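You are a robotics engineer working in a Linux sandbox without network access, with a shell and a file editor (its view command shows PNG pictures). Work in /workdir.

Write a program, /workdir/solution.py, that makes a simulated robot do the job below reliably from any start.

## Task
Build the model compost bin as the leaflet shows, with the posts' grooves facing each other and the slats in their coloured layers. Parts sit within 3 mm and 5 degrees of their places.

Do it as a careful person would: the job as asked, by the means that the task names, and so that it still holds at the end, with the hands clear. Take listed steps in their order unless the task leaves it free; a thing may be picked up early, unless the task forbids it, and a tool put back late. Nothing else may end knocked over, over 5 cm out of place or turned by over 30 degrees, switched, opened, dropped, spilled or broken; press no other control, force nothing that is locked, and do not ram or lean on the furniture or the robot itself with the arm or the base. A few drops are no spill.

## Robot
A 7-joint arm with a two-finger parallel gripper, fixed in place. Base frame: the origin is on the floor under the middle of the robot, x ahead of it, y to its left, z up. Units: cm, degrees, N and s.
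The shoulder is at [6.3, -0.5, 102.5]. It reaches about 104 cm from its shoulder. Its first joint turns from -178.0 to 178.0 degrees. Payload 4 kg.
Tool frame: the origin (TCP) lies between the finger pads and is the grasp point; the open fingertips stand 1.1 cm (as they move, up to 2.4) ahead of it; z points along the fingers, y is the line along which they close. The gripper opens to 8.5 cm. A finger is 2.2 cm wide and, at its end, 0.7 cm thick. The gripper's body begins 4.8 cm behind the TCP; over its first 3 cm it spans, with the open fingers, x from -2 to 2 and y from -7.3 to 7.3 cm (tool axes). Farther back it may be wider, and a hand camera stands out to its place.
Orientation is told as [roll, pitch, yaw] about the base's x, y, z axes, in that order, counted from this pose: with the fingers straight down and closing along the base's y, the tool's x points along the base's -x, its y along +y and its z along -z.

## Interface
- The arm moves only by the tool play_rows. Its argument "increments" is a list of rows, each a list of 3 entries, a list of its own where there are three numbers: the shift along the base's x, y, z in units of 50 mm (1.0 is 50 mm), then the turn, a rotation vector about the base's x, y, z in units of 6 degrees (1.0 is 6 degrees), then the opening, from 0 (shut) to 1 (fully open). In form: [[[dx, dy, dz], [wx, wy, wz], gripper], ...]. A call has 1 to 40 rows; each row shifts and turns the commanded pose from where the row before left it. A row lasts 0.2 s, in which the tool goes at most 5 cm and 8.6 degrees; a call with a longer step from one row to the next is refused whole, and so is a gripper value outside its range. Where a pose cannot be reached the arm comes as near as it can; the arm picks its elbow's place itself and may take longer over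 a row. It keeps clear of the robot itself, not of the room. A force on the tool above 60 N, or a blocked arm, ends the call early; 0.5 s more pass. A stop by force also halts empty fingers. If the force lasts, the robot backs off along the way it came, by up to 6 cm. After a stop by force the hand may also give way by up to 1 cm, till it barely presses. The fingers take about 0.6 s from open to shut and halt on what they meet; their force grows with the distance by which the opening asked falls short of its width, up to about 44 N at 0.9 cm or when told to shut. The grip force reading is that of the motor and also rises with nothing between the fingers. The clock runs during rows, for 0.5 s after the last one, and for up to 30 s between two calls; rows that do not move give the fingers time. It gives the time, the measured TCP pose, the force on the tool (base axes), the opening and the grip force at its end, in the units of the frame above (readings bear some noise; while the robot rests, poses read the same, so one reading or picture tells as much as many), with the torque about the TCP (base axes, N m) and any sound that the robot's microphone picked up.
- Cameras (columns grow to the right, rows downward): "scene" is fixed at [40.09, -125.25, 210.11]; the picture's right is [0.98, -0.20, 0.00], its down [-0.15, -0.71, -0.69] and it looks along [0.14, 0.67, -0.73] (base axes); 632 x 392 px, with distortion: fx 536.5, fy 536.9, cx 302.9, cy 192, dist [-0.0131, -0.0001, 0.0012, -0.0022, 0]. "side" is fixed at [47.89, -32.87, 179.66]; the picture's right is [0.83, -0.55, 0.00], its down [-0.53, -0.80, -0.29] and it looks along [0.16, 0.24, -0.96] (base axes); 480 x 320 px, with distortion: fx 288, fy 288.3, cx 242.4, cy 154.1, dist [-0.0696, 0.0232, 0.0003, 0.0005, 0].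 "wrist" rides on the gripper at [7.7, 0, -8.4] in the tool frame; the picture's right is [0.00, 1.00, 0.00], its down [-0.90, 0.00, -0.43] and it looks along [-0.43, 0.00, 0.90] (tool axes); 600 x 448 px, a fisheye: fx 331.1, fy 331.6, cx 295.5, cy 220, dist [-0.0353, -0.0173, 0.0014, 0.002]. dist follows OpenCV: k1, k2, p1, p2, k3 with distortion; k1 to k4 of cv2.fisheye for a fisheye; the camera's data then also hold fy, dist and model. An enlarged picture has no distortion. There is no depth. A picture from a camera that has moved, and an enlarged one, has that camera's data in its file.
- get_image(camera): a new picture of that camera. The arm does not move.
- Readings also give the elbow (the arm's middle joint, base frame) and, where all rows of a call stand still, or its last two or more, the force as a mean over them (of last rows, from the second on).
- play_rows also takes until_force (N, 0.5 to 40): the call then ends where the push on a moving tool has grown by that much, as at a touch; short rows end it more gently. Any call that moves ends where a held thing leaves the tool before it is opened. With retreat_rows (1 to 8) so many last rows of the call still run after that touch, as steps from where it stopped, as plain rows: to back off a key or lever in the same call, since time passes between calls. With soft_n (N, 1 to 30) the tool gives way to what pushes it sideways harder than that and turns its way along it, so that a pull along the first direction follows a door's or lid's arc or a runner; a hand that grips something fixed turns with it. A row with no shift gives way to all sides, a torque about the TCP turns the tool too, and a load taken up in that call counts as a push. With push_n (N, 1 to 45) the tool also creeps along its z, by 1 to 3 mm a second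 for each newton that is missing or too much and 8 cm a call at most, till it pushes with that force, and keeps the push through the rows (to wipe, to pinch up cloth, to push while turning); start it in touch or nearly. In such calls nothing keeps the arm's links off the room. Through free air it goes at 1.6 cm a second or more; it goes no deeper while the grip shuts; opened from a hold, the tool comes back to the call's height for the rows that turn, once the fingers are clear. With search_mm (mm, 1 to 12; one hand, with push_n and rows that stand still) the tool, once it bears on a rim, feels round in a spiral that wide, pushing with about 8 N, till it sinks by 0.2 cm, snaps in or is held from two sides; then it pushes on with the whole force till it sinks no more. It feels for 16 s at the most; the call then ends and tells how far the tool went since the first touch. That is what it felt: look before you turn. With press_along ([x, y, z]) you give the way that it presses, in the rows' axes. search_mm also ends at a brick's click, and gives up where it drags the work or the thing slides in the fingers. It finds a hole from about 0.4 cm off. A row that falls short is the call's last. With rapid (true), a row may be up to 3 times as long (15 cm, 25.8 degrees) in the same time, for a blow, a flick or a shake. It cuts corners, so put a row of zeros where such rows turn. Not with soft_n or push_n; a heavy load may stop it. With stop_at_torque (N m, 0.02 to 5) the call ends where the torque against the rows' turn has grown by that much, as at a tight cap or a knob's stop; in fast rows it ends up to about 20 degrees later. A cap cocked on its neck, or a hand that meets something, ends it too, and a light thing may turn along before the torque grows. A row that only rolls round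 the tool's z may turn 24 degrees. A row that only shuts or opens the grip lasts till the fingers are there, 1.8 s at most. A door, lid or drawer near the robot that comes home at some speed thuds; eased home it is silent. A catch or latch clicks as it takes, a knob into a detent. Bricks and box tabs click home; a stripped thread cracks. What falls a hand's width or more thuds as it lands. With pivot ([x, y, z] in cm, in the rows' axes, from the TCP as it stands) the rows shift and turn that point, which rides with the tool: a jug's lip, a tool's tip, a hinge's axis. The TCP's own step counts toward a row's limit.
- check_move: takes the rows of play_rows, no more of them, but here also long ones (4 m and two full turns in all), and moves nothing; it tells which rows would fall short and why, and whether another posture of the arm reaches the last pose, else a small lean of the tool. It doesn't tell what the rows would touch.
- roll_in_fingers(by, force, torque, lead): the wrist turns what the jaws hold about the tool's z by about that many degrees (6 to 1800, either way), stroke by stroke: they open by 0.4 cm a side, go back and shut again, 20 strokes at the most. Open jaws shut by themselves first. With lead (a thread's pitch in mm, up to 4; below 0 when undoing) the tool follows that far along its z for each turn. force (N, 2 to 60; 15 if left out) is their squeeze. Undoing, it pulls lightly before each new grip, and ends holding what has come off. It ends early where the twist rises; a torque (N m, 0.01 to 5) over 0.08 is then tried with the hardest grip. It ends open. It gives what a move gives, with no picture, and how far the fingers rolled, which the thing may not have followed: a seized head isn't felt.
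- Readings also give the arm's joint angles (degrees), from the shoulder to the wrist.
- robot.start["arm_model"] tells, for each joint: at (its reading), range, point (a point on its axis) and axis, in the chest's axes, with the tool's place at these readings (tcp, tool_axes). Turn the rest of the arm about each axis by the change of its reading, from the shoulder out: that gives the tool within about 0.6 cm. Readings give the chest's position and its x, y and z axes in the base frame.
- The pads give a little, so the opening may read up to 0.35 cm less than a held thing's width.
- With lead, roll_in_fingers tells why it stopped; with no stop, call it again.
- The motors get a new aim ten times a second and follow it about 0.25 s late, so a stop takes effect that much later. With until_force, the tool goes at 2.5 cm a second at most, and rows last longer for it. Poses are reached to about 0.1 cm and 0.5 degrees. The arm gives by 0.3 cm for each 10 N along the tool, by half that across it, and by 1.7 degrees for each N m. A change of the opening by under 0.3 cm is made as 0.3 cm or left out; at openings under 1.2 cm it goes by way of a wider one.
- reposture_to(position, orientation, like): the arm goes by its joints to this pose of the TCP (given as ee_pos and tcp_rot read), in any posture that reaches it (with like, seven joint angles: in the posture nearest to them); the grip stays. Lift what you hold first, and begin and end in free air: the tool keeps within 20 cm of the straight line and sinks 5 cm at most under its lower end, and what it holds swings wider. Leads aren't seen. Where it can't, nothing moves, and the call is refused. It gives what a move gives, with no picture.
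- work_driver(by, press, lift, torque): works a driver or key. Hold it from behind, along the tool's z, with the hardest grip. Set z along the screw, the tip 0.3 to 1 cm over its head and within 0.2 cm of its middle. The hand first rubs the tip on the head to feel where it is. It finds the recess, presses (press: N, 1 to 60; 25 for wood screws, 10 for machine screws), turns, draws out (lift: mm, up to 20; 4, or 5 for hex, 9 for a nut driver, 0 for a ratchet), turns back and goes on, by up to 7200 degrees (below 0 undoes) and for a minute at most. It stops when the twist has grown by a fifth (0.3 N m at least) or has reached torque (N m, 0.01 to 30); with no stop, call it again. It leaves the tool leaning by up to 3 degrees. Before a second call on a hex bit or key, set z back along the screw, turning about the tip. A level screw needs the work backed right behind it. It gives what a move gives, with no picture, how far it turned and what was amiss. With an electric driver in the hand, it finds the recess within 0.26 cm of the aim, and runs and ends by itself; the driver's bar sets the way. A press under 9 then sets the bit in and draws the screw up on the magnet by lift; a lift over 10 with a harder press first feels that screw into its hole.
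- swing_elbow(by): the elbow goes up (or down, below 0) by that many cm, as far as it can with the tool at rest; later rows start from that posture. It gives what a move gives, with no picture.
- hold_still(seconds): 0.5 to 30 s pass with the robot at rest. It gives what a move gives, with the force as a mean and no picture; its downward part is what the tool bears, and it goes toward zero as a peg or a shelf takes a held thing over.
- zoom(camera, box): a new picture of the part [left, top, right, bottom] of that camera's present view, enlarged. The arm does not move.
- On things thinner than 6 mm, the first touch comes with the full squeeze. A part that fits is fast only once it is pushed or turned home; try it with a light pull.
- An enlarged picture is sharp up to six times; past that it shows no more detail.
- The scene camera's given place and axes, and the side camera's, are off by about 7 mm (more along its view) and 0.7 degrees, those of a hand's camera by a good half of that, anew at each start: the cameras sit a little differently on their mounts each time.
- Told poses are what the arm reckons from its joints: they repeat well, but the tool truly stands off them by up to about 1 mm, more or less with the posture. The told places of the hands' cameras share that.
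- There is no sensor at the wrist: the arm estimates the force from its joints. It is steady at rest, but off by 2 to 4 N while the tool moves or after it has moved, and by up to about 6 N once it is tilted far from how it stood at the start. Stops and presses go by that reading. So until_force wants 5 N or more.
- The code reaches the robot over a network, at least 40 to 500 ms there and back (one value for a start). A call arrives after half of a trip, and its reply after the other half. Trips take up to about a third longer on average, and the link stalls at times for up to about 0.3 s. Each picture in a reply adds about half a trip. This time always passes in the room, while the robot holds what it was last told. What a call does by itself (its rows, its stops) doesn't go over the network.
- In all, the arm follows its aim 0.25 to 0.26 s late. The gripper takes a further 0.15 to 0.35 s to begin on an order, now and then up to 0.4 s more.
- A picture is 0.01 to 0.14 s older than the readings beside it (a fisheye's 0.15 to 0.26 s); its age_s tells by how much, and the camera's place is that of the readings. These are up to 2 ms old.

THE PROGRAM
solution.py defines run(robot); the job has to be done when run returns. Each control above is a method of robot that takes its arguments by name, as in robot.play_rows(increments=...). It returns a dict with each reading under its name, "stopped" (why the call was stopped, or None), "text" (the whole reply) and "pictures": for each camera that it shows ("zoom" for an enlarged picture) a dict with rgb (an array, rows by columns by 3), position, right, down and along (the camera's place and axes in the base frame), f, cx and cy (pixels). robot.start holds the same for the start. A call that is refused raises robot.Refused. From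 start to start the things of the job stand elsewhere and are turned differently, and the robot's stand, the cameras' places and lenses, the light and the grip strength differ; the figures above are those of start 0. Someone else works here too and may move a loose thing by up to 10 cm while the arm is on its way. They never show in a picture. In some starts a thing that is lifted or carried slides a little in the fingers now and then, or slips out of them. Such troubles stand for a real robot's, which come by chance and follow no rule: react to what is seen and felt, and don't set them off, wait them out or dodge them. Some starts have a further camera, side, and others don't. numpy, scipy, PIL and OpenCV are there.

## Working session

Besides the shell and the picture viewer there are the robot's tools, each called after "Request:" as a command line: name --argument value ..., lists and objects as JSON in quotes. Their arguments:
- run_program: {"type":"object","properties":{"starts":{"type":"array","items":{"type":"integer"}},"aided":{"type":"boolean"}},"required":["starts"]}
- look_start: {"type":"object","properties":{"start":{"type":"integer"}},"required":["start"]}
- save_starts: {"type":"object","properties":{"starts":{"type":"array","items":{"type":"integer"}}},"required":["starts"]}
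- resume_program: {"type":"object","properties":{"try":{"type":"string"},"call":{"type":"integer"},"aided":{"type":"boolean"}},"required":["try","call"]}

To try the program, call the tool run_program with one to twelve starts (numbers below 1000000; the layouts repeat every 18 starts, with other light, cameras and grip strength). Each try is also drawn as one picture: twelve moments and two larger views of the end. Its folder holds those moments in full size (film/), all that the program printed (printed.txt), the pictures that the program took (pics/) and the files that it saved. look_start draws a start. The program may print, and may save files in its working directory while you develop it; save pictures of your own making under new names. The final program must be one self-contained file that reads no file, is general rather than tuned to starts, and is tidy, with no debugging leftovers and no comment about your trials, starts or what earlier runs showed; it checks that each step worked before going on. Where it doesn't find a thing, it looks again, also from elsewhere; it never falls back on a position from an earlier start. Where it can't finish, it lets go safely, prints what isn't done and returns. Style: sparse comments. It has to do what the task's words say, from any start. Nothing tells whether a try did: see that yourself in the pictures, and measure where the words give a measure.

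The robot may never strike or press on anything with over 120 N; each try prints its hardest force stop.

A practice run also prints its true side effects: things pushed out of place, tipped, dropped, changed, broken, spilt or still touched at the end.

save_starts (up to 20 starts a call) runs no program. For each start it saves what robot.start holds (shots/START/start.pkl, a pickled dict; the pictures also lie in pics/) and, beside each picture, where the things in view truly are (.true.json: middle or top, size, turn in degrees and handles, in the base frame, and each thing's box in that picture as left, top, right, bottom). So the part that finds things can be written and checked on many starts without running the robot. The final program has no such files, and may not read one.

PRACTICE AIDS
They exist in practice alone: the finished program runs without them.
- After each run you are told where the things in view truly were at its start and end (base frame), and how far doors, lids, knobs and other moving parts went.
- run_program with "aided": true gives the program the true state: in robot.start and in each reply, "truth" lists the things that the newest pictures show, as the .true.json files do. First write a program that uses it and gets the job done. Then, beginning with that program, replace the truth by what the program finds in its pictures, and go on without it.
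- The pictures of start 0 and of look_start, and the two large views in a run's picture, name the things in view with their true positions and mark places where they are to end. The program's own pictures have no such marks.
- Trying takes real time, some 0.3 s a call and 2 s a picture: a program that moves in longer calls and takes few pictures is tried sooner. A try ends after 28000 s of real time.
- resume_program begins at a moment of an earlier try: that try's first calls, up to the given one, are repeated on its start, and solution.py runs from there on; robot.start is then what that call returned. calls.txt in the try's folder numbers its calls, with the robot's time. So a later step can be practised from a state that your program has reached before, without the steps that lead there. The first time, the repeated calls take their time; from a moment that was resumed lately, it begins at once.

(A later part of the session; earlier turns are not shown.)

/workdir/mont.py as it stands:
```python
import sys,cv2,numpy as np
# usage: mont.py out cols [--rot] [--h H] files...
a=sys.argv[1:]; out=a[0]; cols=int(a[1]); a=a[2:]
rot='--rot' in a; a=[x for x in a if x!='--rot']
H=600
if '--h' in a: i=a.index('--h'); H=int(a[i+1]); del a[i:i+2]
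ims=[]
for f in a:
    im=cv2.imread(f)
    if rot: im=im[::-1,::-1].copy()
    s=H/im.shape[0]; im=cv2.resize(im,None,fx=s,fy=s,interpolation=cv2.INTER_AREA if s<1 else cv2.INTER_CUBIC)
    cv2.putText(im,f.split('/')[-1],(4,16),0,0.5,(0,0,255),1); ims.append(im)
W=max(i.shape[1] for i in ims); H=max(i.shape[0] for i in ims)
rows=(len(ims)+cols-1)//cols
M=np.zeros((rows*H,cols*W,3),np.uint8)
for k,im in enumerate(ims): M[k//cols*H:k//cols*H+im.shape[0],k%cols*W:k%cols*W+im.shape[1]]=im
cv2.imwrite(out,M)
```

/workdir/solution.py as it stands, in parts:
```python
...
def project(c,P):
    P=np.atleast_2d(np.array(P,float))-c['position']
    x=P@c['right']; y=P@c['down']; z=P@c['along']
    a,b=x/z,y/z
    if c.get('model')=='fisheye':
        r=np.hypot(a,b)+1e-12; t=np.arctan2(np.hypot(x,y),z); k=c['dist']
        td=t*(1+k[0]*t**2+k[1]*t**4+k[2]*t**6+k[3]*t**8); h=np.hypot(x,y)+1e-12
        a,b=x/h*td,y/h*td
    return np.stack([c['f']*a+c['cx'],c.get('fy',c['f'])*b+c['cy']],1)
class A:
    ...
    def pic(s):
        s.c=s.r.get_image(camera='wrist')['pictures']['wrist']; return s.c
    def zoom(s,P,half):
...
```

View /workdir/view/a.png

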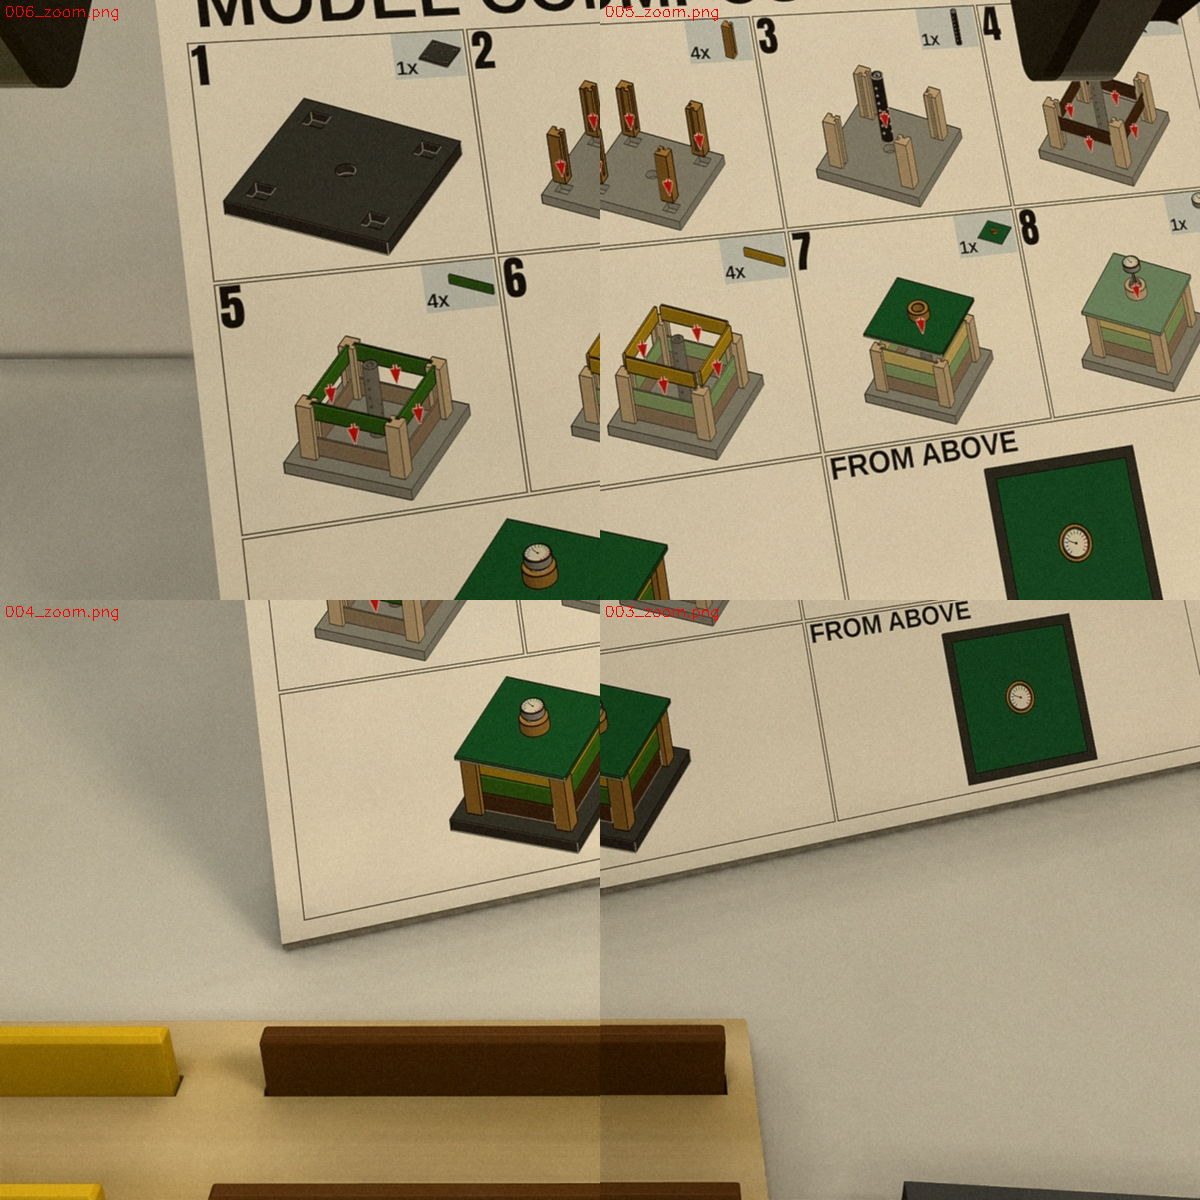

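View /workdir/view/b.png

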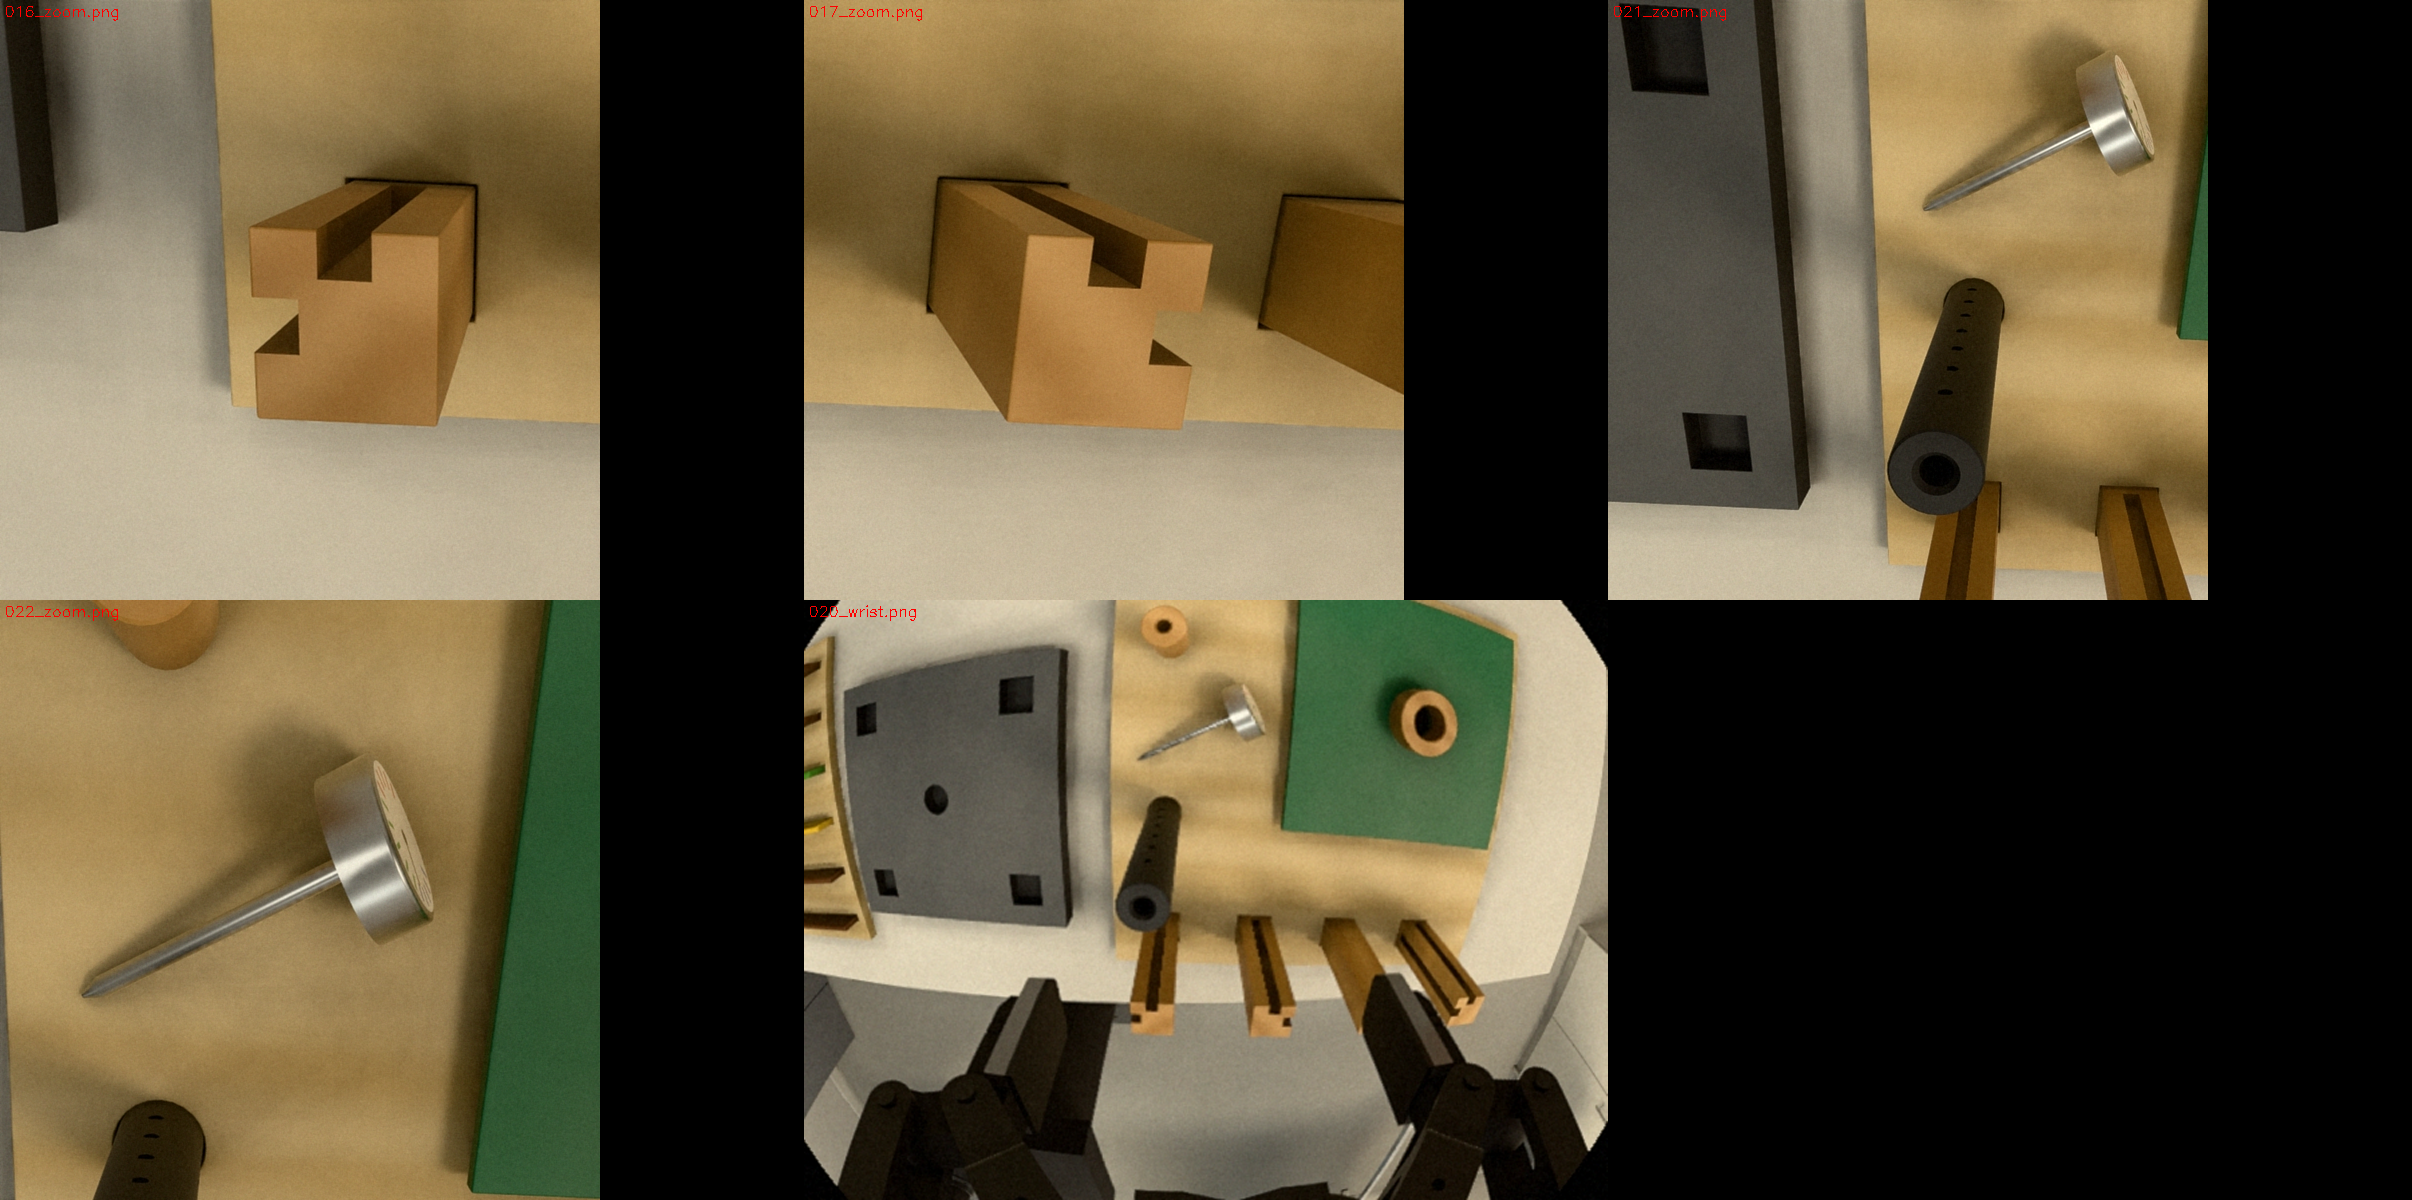

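```bash
cd /workdir; cat > devlib.py <<'E'
import numpy as np, cv2, pickle, time
from scipy.spatial.transform import Rotation as Rot
R0=np.diag([-1.,1,-1])
def rot(r): return Rot.from_euler('xyz',r,degrees=True).as_matrix()@R0
def rpy(R): return Rot.from_matrix(R@R0).as_euler('xyz',degrees=True)
def Rz(a): return Rot.from_euler('z',a,degrees=True).as_matrix()
def Ry(a): return Rot.from_euler('y',a,degrees=True).as_matrix()
def Rx(a): return Rot.from_euler('x',a,degrees=True).as_matrix()
def ik(p,R):
    W=np.array(p,float)-30.95*R[:,2]-[6,0,102.48]
    d=np.linalg.norm(W); a,b=42.07,31.44
    if d>a+b: return None
    j1=np.degrees(np.arctan2(W[1],W[0]))
    j4=np.degrees(np.arccos((d*d-a*a-b*b)/(2*a*b)))
    j2=np.degrees(np.arctan2(np.hypot(W[0],W[1]),W[2])-np.arccos((d*d+a*a-b*b)/(2*a*d)))
    M=(Rz(j1)@Ry(j2+j4)).T@R@Rz(180)
    u,v,w=Rot.from_matrix(M).as_euler('ZYZ',degrees=True)
    return [j1,j2,0,j4,-u,v,-w]
def project(c,P):
    P=np.atleast_2d(np.array(P,float))-c['position']
    x=P@c['right']; y=P@c['down']; z=P@c['along']
    a,b=x/z,y/z
    if c.get('model')=='fisheye':
        t=np.arctan2(np.hypot(x,y),z); k=c['dist']
        td=t*(1+k[0]*t**2+k[1]*t**4+k[2]*t**6+k[3]*t**8); h=np.hypot(x,y)+1e-12
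        a,b=x/h*td,y/h*td
    elif c.get('model')=='radial':
        k=c['dist']; r2=a*a+b*b; s=1+k[0]*r2+k[1]*r2*r2
        a,b=a*s+2*k[2]*a*b+k[3]*(r2+2*a*a),b*s+k[2]*(r2+2*b*b)+2*k[3]*a*b
    return np.stack([c['f']*a+c['cx'],c.get('fy',c['f'])*b+c['cy']],1)
def brief(r):
    print({k:r.get(k) for k in ('time_s','ee_pos','tcp_rot','force','grip_width','finger_force','joint angles','stopped')})
class A:
    def __init__(s,robot):
        s.r=robot; s.last=robot.start; s.p=np.array(s.last['ee_pos'],float); s.R=rot(s.last['tcp_rot']); s.g=1.0; s.log=[]
    def go(s,p,r,g=None,**kw):
        p=np.array(p,float); R=rot(r) if np.ndim(r)==1 else r; g=s.g if g is None else g
        w=Rot.from_matrix(R@s.R.T).as_rotvec(degrees=True); d=p-s.p
        n=int(max(1,np.ceil(np.linalg.norm(d)/4),np.ceil(np.linalg.norm(w)/8)))
        rows=[[list(d/n/5),list(w/n/6),g]]*n+[[[0,0,0],[0,0,0],g]]*2
        s.last=s.r.play_rows(increments=rows,**kw); s.p=p; s.R=R; s.g=g
        brief(s.last)
    def jump(s,p,r):
        R=rot(r) if np.ndim(r)==1 else r
        q=ik(p,R); print('ik',np.round(q,1))
        s.last=s.r.reposture_to(position=list(map(float,p)),orientation=list(map(float,rpy(R))),like=list(map(float,q)))
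        s.p=np.array(p,float); s.R=R; brief(s.last)
    def pic(s,tag=''):
        r=s.r.get_image(camera='wrist'); s.c=r['pictures']['wrist']; s.log.append((tag,s.c,{k:v for k,v in s.last.items() if k!='pictures'})); return s.c
    def zoom(s,P,half,tag='',cam='wrist',c=None):
        c=c or s.c
        u,v=project(c,P)[0]; h,w=c['rgb'].shape[:2]
        u=np.clip(u,half,w-half); v=np.clip(v,half,h-half)
        box=[int(u-half),int(v-half),int(u+half),int(v+half)]
        r=s.r.zoom(camera=cam,box=box); s.log.append((tag,r['pictures']['zoom'],{k:v for k,v in s.last.items() if k!='pictures'},box))
    def save(s): pickle.dump(s.log,open('log.pkl','wb'))
E
cat devlib.py > solution.py; cat >> solution.py <<'E'
def run(robot):
    a=A(robot); t0=time.time()
    B=np.array([64.1,-9.5,76.2])
    for yaw in (-40,-110,-180,-250,-320):
        a.jump([64,-9.5,99],[0,0,yaw]); a.pic('base'); a.zoom(B,170,'base')
        print('real',time.time()-t0)
    print(a.last['text'])
    for yaw,tilt,h in ((-180,20,24),(-180,-15,20),(-90,20,22),(-270,20,22)):
        R=Rz(yaw)@R0@Ry(tilt)
        cam=B-(h+8)*(R@[-np.sin(np.radians(12)),0,np.cos(np.radians(12))])
        p=cam-R@[7.7,0,-8.4]
        if ik(p,R) is None: print('far',p); continue
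        a.jump(p,R); a.pic('base'); a.zoom(B,170,'base')
    a.jump([55,-9.5,95],[0,0,-180])
    for i in range(3): a.go(a.p,a.R)
    a.go(a.p+[0.05,0,0],a.R); a.go(a.p+[0.05,0,0],a.R); a.go(a.p+[0,0.05,0],a.R); a.go(a.p+[0,0,0.05],a.R)
    for g in (1,0.5,0.28,0.1,0):
        a.go(a.p,a.R,g); a.go(a.p,a.R,g); a.pic('fing')
        a.zoom(a.p+[0,0,-1.5],110,'fing')
    for cam in ('scene','side'):
        a.zoom(a.p+[0,0,6],55,'hand',cam,robot.start['pictures'][cam])
    a.jump([55,-9.5,95],[0,0,-90])
    a.zoom(a.p+[0,0,6],55,'hand','scene',robot.start['pictures']['scene'])
    a.go(a.p,a.R,1.0)
    for p,yaw in (([58,-30,99],-180),([60,-33,97],-90),([60,-30,97],-270),([58,-33,97],-60)):
        a.jump(p,[0,0,yaw]); a.pic('tray')
        a.zoom([63,-26.3,81],90,'tube'); a.zoom([67,-30,76],70,'thermo'); a.zoom([72.5,-27,78],60,'holder'); a.zoom([68,-42.5,77],150,'lid')
    a.save()
    print('real',time.time()-t0)
E
```

```text
(no output)
```

Request:
run_program --starts '[0]'

```text
start 0: the program ran to its end; ended at 127 s after 84 calls; force stops 0; side effects: none; picture: runs/004_start0/film.png
truly, at the start (base frame, cm): compost bin base middle [64.1, -9.5, 75.1], turned -94.0 degrees; brown slat middle [73.5, 11.0, 76.0], turned -90.0 degrees; brown slat middle [78.5, 11.0, 76.0], turned -90.0 degrees; brown slat middle [53.5, 11.0, 76.0], turned -90.0 degrees; brown slat middle [58.5, 11.0, 76.0], turned -90.0 degrees; green slat middle [58.5, 26.7, 76.0], turned -90.0 degrees; green slat middle [63.5, 26.7, 76.0], turned -90.0 degrees; green slat middle [68.5, 26.7, 76.0], turned -90.0 degrees; green slat middle [68.5, 11.0, 76.0], turned -90.0 degrees; yellow slat middle [53.5, 26.7, 76.0], turned -90.0 degrees; yellow slat middle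 [78.5, 26.7, 76.0], turned -90.0 degrees; yellow slat middle [63.5, 11.0, 76.0], turned -90.0 degrees; yellow slat middle [73.5, 26.7, 76.0], turned -90.0 degrees; grooved post middle [53.0, -26.0, 79.9], turned -3.0 degrees; grooved post middle [52.7, -32.8, 79.9], turned -93.0 degrees; grooved post middle [52.3, -39.6, 79.9], turned 177.0 degrees
truly, at the end (base frame, cm): compost bin base middle [64.1, -9.5, 75.1], turned -94.0 degrees; brown slat middle [73.5, 11.0, 76.0], turned -90.0 degrees; brown slat middle [78.5, 11.0, 76.0], turned -90.0 degrees; brown slat middle [53.5, 11.0, 76.0], turned -90.0 degrees; brown slat middle [58.5, 11.0, 76.0], turned -90.0 degrees; green slat middle [58.5, 26.7, 76.0], turned -90.0 degrees; green slat middle [63.5, 26.7, 76.0], turned -90.0 degrees; green slat middle [68.5, 26.7, 76.0], turned -90.0 degrees; green slat middle [68.5, 11.0, 76.0], turned -90.0 degrees; yellow slat middle [53.5, 26.7, 76.0], turned -90.0 degrees; yellow slat middle [78.5, 26.7, 76.0], turned -90.0 degrees; yellow slat middle [63.5, 11.0, 76.0], turned -90.0 degrees; yellow slat middle [73.5, 26.7, 76.0], turned -90.0 degrees; grooved post middle [53.0, -26.0, 79.9], turned -3.0 degrees; grooved post middle [52.7, -32.8, 79.9], turned -93.0 degrees; grooved post middle [52.3, -39.6, 79.9], turned 177.0 degrees
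, -9.47, 95.08], 'tcp_rot': [0.0, 0.0, 179.8], 'force': [-0.8, -0.6, -2.5], 'grip_width': 0.88, 'finger_force': 0.0, 'joint angles': [-11.4, 30.4, -0.5, 83.6, 0.3, 66.0, 10.6], 'stopped': None}
{'time_s': 81.6, 'ee_pos': [55.1, -9.47, 95.08], 'tcp_rot': [0.0, 0.0, 179.8], 'force': [-0.9, -0.6, -2.5], 'grip_width': 0.88, 'finger_force': 0.1, 'joint angles': [-11.4, 30.4, -0.5, 83.6, 0.3, 66.0, 10.6], 'stopped': None}
{'time_s': 83.5, 'ee_pos': [55.1, -9.47, 95.08], 'tcp_rot': [0.0, 0.0, 179.9], 'force': [-0.9, -0.6, -2.5], 'grip_width': 0.0, 'finger_force': 35.1, 'joint angles': [-11.4, 30.4, -0.5, 83.6, 0.3, 66.0, 10.6], 'stopped': None}
{'time_s': 84.8, 'ee_pos': [55.1, -9.47, 95.08], 'tcp_rot': [0.0, 0.0, 179.9], 'force': [-0.8, -0.6, -2.5], 'grip_width': 0.0, 'finger_force': 34.7, 'joint angles': [-11.4, 30.4, -0.5, 83.6, 0.3, 66.0, 10.6], 'stopped': None}
ik [-11.   30.3   0.   83.8  -0.   65.9 101. ]
{'time_s': 90.7, 'ee_pos': [55.0, -9.52, 94.99], 'tcp_rot': [0.1, -0.1, -89.9], 'force': [0.6, -1.0, -0.4], 'grip_width': 0.0, 'finger_force': 34.9, 'joint angles': [-12.6, 30.3, -2.4, 83.9, 1.5, 65.7, 100.0], 'stopped': None}
{'time_s': 92.7, 'ee_pos': [55.0, -9.51, 94.99], 'tcp_rot': [0.1, -0.1, -89.9], 'force': [0.6, -1.1, -0.4], 'grip_width': 8.48, 'finger_force': 0.0, 'joint angles': [-12.6, 30.3, -2.4, 83.9, 1.5, 65.7, 100.0], 'stopped': None}
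ik [-30.   43.1   0.   52.8  -0.   84.1  30. ]
{'time_s': 97.0, 'ee_pos': [58.04, -30.08, 98.96], 'tcp_rot': [0.0, -0.1, -179.9], 'force': [0.2, 0.9, -0.4], 'grip_width': 8.48, 'finger_force': 0.1, 'joint angles': [-29.5, 43.3, 1.5, 52.5, -1.0, 84.3, 30.8], 'stopped': None}
ik [-31.4  49.3   0.   44.2  -0.   86.4 121.4]
{'time_s': 103.4, 'ee_pos': [59.99, -33.03, 96.95], 'tcp_rot': [0.0, 0.0, -89.9], 'force': [-0.8, -1.7, 0.0], 'grip_width': 8.48, 'finger_force': 0.1, 'joint angles': [-32.1, 49.4, -1.4, 44.3, 1.1, 86.4, 121.2], 'stopped': None}
ik [-29.1  46.5   0.   49.8  -0.   83.6 -60.9]
{'time_s': 114.2, 'ee_pos': [60.04, -29.98, 97.03], 'tcp_rot': [-0.2, -0.1, 90.2], 'force': [-0.9, -0.6, 0.7], 'grip_width': 8.48, 'finger_force': 0.1, 'joint angles': [-28.6, 46.4, 1.7, 50.0, -1.5, 83.5, -59.9], 'stopped': None}
ik [-32.4  46.2   0.   50.5  -0.   83.3 152.4]
{'time_s': 126.5, 'ee_pos': [57.98, -32.99, 97.02], 'tcp_rot': [0.1, 0.2, -60.0], 'force': [0.1, 0.9, -0.8], 'grip_width': 8.48, 'finger_force': 0.1, 'joint angles': [-33.8, 46.4, -3.0, 50.2, 2.0, 83.6, 151.4], 'stopped': None}
real 110.31028866767883
```

```bash
cd /workdir; head -60 runs/004_start0/printed.txt | cut -c1-260; ls runs/004_start0 . ; cat > dump.py <<'E'
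import pickle,sys,cv2,os
L=pickle.load(open(sys.argv[1],'rb')); os.makedirs('/tmp/d',exist_ok=True)
for f in os.listdir('/tmp/d'): os.remove('/tmp/d/'+f)
for i,e in enumerate(L):
    cv2.imwrite(f'/tmp/d/{i:03d}_{e[0]}{"_z" if "model" not in e[1] else ""}.png',e[1]['rgb'][:,:,::-1])
print(sorted(os.listdir('/tmp/d')))
E
python3 dump.py runs/004_start0/log.pkl
```

```text
ik [ -9.3  41.    0.   56.7  -0.   82.2 149.3]
{'time_s': 2.7, 'ee_pos': [63.98, -9.55, 98.99], 'tcp_rot': [0.1, 0.0, -39.9], 'force': [0.6, 1.4, -0.5], 'grip_width': 8.52, 'finger_force': 0.1, 'joint angles': [-10.2, 41.0, -1.5, 56.9, 0.8, 82.1, 149.1], 'stopped': None}
real 3.8883726596832275
ik [-9.3 41.   0.  56.7 -0.  82.2 79.3]
{'time_s': 7.4, 'ee_pos': [64.04, -9.51, 99.02], 'tcp_rot': [-0.1, 0.0, -110.1], 'force': [-0.2, -0.7, -0.4], 'grip_width': 8.52, 'finger_force': 0.1, 'joint angles': [-9.8, 41.2, -0.8, 56.4, 0.5, 82.5, 79.1], 'stopped': None}
real 8.578126192092896
ik [-9.3 41.   0.  56.7  0.  82.2  9.3]
{'time_s': 12.0, 'ee_pos': [64.0, -9.53, 98.97], 'tcp_rot': [0.1, -0.1, -179.8], 'force': [1.0, -0.1, 0.4], 'grip_width': 8.52, 'finger_force': 0.1, 'joint angles': [-8.7, 41.1, 1.6, 56.7, -0.9, 82.3, 10.2], 'stopped': None}
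real 13.518834114074707
ik [ -9.3  41.    0.   56.7  -0.   82.2 -60.7]
{'time_s': 16.7, 'ee_pos': [63.99, -9.54, 99.01], 'tcp_rot': [-0.1, -0.1, 110.1], 'force': [-0.4, -0.6, -0.6], 'grip_width': 8.52, 'finger_force': 0.2, 'joint angles': [-8.8, 40.9, 1.7, 56.9, -1.2, 82.1, -59.7], 'stopped': None}
real 17.982985019683838
ik [  -9.3   41.     0.    56.7   -0.    82.2 -130.7]
{'time_s': 21.4, 'ee_pos': [64.01, -9.54, 98.97], 'tcp_rot': [-0.2, 0.0, 39.8], 'force': [0.2, 0.1, -0.4], 'grip_width': 8.52, 'finger_force': 0.0, 'joint angles': [-8.7, 40.9, 1.6, 57.0, -0.9, 82.0, -130.2], 'stopped': None}
real 23.007277488708496
time_s: 21.4
ee_pos: [64.01, -9.54, 98.97]
tcp_rot: [-0.2, 0.0, 39.8]
force: [0.2, 0.1, -0.4]
wrist_torque: [0.19, 0.12, 0.21]
grip_width: 8.52
finger_force: 0.0
joint angles: [-8.7, 40.9, 1.6, 57.0, -0.9, 82.0, -130.2]
elbow: [33.2, -4.71, 134.31]
chest position: [-0.01, 0.01, 102.48]
chest axes: [[1.0, 0.0, 0.0], [0.0, 1.0, 0.0], [0.0, 0.0, 1.0]]
ik [-13.8  17.8   0.  103.   -7.3  40.   18.6]
{'time_s': 30.0, 'ee_pos': [55.31, -9.49, 97.39], 'tcp_rot': [0.2, 20.2, 179.9], 'force': [2.2, -1.5, 0.4], 'grip_width': 8.52, 'finger_force': 0.1, 'joint angles': [-15.5, 17.7, -2.2, 103.2, -5.9, 39.6, 17.3], 'stopped': None}
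ik [ -7.8  69.2   0.    7.    2.3 118.7   8.7]
{'time_s': 35.3, 'ee_pos': [67.1, -9.45, 94.91], 'tcp_rot': [-0.1, -15.1, -179.9], 'force': [1.4, 0.0, -1.1], 'grip_width': 8.52, 'finger_force': 0.0, 'joint angles': [-7.7, 68.4, 3.3, 9.0, -0.8, 117.6, 9.1], 'stopped': None}
ik [-26.2  52.8   0.   43.5 -17.9  92.7 116.8]
{'time_s': 41.8, 'ee_pos': [64.12, -18.03, 95.34], 'tcp_rot': [0.0, 19.9, -90.0], 'force': [0.8, 0.0, 0.1], 'grip_width': 8.52, 'finger_force': 0.0, 'joint angles': [-27.3, 52.9, -3.0, 43.5, -15.6, 92.3, 115.8], 'stopped': None}
ik [   9.4   43.     0.    63.2   20.2   78.  -104.4]
{'time_s': 54.0, 'ee_pos': [64.11, -0.99, 95.43], 'tcp_rot': [0.0, 19.8, 90.1], 'force': [-1.7, -2.0, -1.3], 'grip_width': 8.52, 'finger_force': 0.0, 'joint angles': [8.7, 43.0, -0.8, 63.1, 20.5, 78.0, -104.3], 'stopped': None}
ik [-11.   30.3   0.   83.8  -0.   65.9  11. ]
{'time_s': 61.0, 'ee_pos': [54.97, -9.46, 94.97], 'tcp_rot': [0.0, 0.0, 179.9], 'force': [0.6, -0.2, -1.2], 'grip_width': 8.52, 'finger_force': 0.1, 'joint angles': [-11.4, 30.3, -0.6, 83.9, 0.3, 65.8, 10.6], 'stopped': None}
{'time_s': 62.2, 'ee_pos': [54.98, -9.46, 94.95], 'tcp_rot': [0.0, 0.0, 179.9], 'force': [0.6, -0.2, -1.1], 'grip_width': 8.52, 'finger_force': 0.1, 'joint angles': [-11.4, 30.3, -0.6, 83.9, 0.3, 65.8, 10.6], 'stopped': None}
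{'time_s': 63.4, 'ee_pos': [54.98, -9.46, 94.96], 'tcp_rot': [0.0, 0.0, 179.9], 'force': [0.6, -0.2, -1.1], 'grip_width': 8.52, 'finger_force': 0.0, 'joint angles': [-11.4, 30.3, -0.6, 83.9, 0.3, 65.8, 10.6], 'stopped': None}
{'time_s': 64.7, 'ee_pos': [54.98, -9.46, 94.96], 'tcp_rot': [0.0, 0.0, 179.9], 'force': [0.6, -0.2, -1.1], 'grip_width': 8.52, 'finger_force': 0.1, 'joint angles': [-11.4, 30.3, -0.6, 83.9, 0.3, 65.8, 10.6], 'stopped': None}
{'time_s': 65.9, 'ee_pos': [54.98, -9.46, 94.96], 'tcp_rot': [0.0, 0.0, 179.9], 'force': [0.6, -0.2, -1.1], 'grip_width': 8.52, 'finger_force': 0.1, 'joint angles': [-11.4, 30.3, -0.6, 83.9, 0.3, 65.8, 10.6], 'stopped': None}
{'time_s': 67.1, 'ee_pos': [55.09, -9.46, 94.94], 'tcp_rot': [0.0, 0.0, 179.8], 'force': [0.3, -0.3, -0.7], 'grip_width': 8.52, 'finger_force': 0.0, 'joint angles': [-11.4, 30.5, -0.5, 83.7, 0.3, 65.9, 10.6], 'stopped': None}
{'time_s': 68.3, 'ee_pos': [55.09, -9.46, 94.95], 'tcp_rot': [0.0, 0.0, 179.9], 'force': [0.2, -0.3, -0.7], 'grip_width': 8.52, 'finger_force': 0.0, 'joint angles': [-11.4, 30.4, -0.5, 83.7, 0.3, 65.9, 10.6], 'stopped': None}
{'time_s': 69.5, 'ee_pos': [55.1, -9.47, 95.09], 'tcp_rot': [0.0, 0.0, 179.8], 'force': [-0.8, -0.6, -2.5], 'grip_width': 8.52, 'finger_force': 0.1, 'joint angles': [-11.4, 30.4, -0.5, 83.6, 0.3, 66.0, 10.6], 'stopped': None}
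{'time_s': 70.7, 'ee_pos': [55.1, -9.47, 95.07], 'tcp_rot': [0.0, 0.0, 179.9], 'force': [-0.9, -0.6, -2.5], 'grip_width': 8.52, 'finger_force': 0.1, 'joint angles': [-11.4, 30.4, -0.5, 83.6, 0.3, 66.0, 10.6], 'stopped': None}
{'time_s': 71.9, 'ee_pos': [55.1, -9.47, 95.08], 'tcp_rot': [0.0, 0.0, 179.9], 'force': [-0.9, -0.6, -2.5], 'grip_width': 8.52, 'finger_force': 0.0, 'joint angles': [-11.4, 30.4, -0.5, 83.6, 0.3, 66.0, 10.6], 'stopped': None}
{'time_s': 74.1, 'ee_pos': [55.1, -9.47, 95.08], 'tcp_rot': [0.0, 0.0, 179.9], 'force': [-0.9, -0.6, -2.5], 'grip_width': 4.23, 'finger_force': 0.1, 'joint angles': [-11.4, 30.4, -0.5, 83.6, 0.3, 66.0, 10.6], 'stopped': None}
{'time_s': 75.3, 'ee_pos': [55.1, -9.47, 95.08], 'tcp_rot': [0.0, 0.0, 179.9], 'force': [-0.9, -0.5, -2.5], 'grip_width': 4.23, 'finger_force': 0.0, 'joint angles': [-11.4, 30.4, -0.5, 83.6, 0.3, 66.0, 10.6], 'stopped': None}
{'time_s': 77.2, 'ee_pos': [55.1, -9.47, 95.08], 'tcp_rot': [0.0, 0.0, 179.8], 'force': [-0.8, -0.6, -2.6], 'grip_width': 2.36, 'finger_force': 0.1, 'joint angles': [-11.4, 30.4, -0.5, 83.6, 0.3, 66.0, 10.6], 'stopped': None}
{'time_s': 78.4, 'ee_pos': [55.1, -9.47, 95.08], 'tcp_rot': [0.0, 0.0, 179.9], 'force': [-0.8, -0.6, -2.5], 'grip_width': 2.36, 'finger_force': 0.0, 'joint angles': [-11.4, 30.4, -0.5, 83.6, 0.3, 66.0, 10.6], 'stopped': None}
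{'time_s': 80.4, 'ee_pos': [55.1, -9.47, 95.08], 'tcp_rot': [0.0, 0.0, 179.8], 'force': [-0.8, -0.6, -2.5], 'grip_width': 0.88, 'finger_force': 0.0, 'joint angles': [-11.4, 30.4, -0.5, 83.6, 0.3, 66.0, 10.6], 'stopped': None}
{'time_s': 81.6, 'ee_pos': [55.1, -9.47, 95.08], 'tcp_rot': [0.0, 0.0, 179.8], 'force': [-0.9, -0.6, -2.5], 'grip_width': 0.88, 'finger_force': 0.1, 'joint angles': [-11.4, 30.4, -0.5, 83.6, 0.3, 66.0, 10.6], 'stopped': None}
{'time_s': 83.5, 'ee_pos': [55.1, -9.47, 95.08], 'tcp_rot': [0.0, 0.0, 179.9], 'force': [-0.9, -0.6, -2.5], 'grip_width': 0.0, 'finger_force': 35.1, 'joint angles': [-11.4, 30.4, -0.5, 83.6, 0.3, 66.0, 10.6], 'stopped': None}
{'time_s': 84.8, 'ee_pos': [55.1, -9.47, 95.08], 'tcp_rot': [0.0, 0.0, 179.9], 'force': [-0.8, -0.6, -2.5], 'grip_width': 0.0, 'finger_force': 34.7, 'joint angles': [-11.4, 30.4, -0.5, 83.6, 0.3, 66.0, 10.6], 'stopped': None}
ik [-11.   30.3   0.   83.8  -0.   65.9 101. ]
{'time_s': 90.7, 'ee_pos': [55.0, -9.52, 94.99], 'tcp_rot': [0.1, -0.1, -89.9], 'force': [0.6, -1.0, -0.4], 'grip_width': 0.0, 'finger_force': 34.9, 'joint angles': [-12.6, 30.3, -2.4, 83.9, 1.5, 65.7, 100.0], 'stopped': None}
{'time_s': 92.7, 'ee_pos': [55.0, -9.51, 94.99], 'tcp_rot': [0.1, -0.1, -89.9], 'force': [0.6, -1.1, -0.4], 'grip_width': 8.48, 'finger_force': 0.0, 'joint angles': [-12.6, 30.3, -2.4, 83.9, 1.5, 65.7, 100.0], 'stopped': None}
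ik [-30.   43.1   0.   52.8  -0.   84.1  30. ]
{'time_s': 97.0, 'ee_pos': [58.04, -30.08, 98.96], 'tcp_rot': [0.0, -0.1, -179.9], 'force': [0.2, 0.9, -0.4], 'grip_width': 8.48, 'finger_force': 0.1, 'joint angles': [-29.5, 43.3, 1.5, 52.5, -1.0, 84.3, 30.8], 'stopped': None}
ik [-31.4  49.3   0.   44.2  -0.   86.4 121.4]
{'time_s': 103.4, 'ee_pos': [59.99, -33.03, 96.95], 'tcp_rot': [0.0, 0.0, -89.9], 'force': [-0.8, -1.7, 0.0], 'grip_width': 8.48, 'finger_force': 0.1, 'joint angles': [-32.1, 49.4, -1.4, 44.3, 1.1, 86.4, 121.2], 'stopped': None}
.:
devlib.py
mont.py
montage.py
pics
runs
shots
solution.py
start0
view

runs/004_start0:
calls.txt
film
film.png
log.pkl
pics
printed.txt
solution.py
['000_base.png', '001_base_z.png', '002_base.png', '003_base_z.png', '004_base.png', '005_base_z.png', '006_base.png', '007_base_z.png', '008_base.png', '009_base_z.png', '010_base.png', '011_base_z.png', '012_base.png', '013_base_z.png', '014_base.png', '015_base_z.png', '016_base.png', '017_base_z.png', '018_fing.png', '019_fing_z.png', '020_fing.png', '021_fing_z.png', '022_fing.png', '023_fing_z.png', '024_fing.png', '025_fing_z.png', '026_fing.png', '027_fing_z.png', '028_hand_z.png', '029_hand_z.png', '030_hand_z.png', '031_tray.png', '032_tube_z.png', '033_thermo_z.png', '034_holder_z.png', '035_lid_z.png', '036_tray.png', '037_tube_z.png', '038_thermo_z.png', '039_holder_z.png', '040_lid_z.png', '041_tray.png', '042_tube_z.png', '043_thermo_z.png', '044_holder_z.png', '045_lid_z.png', '046_tray.png', '047_tube_z.png', '048_thermo_z.png', '049_holder_z.png', '050_lid_z.png']
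```

```bash
cd /tmp/d; python3 /workdir/mont.py /workdir/view/a.png 4 --h 480 001* 003* 005* 011* 019* 021* 023* 025* 024* 028* 029* 030*; python3 /workdir/mont.py /workdir/view/b.png 4 --h 480 032* 033* 034* 035* 037* 038* 039* 040* 042* 043* 044* 045*
```

```text
(no output)
```

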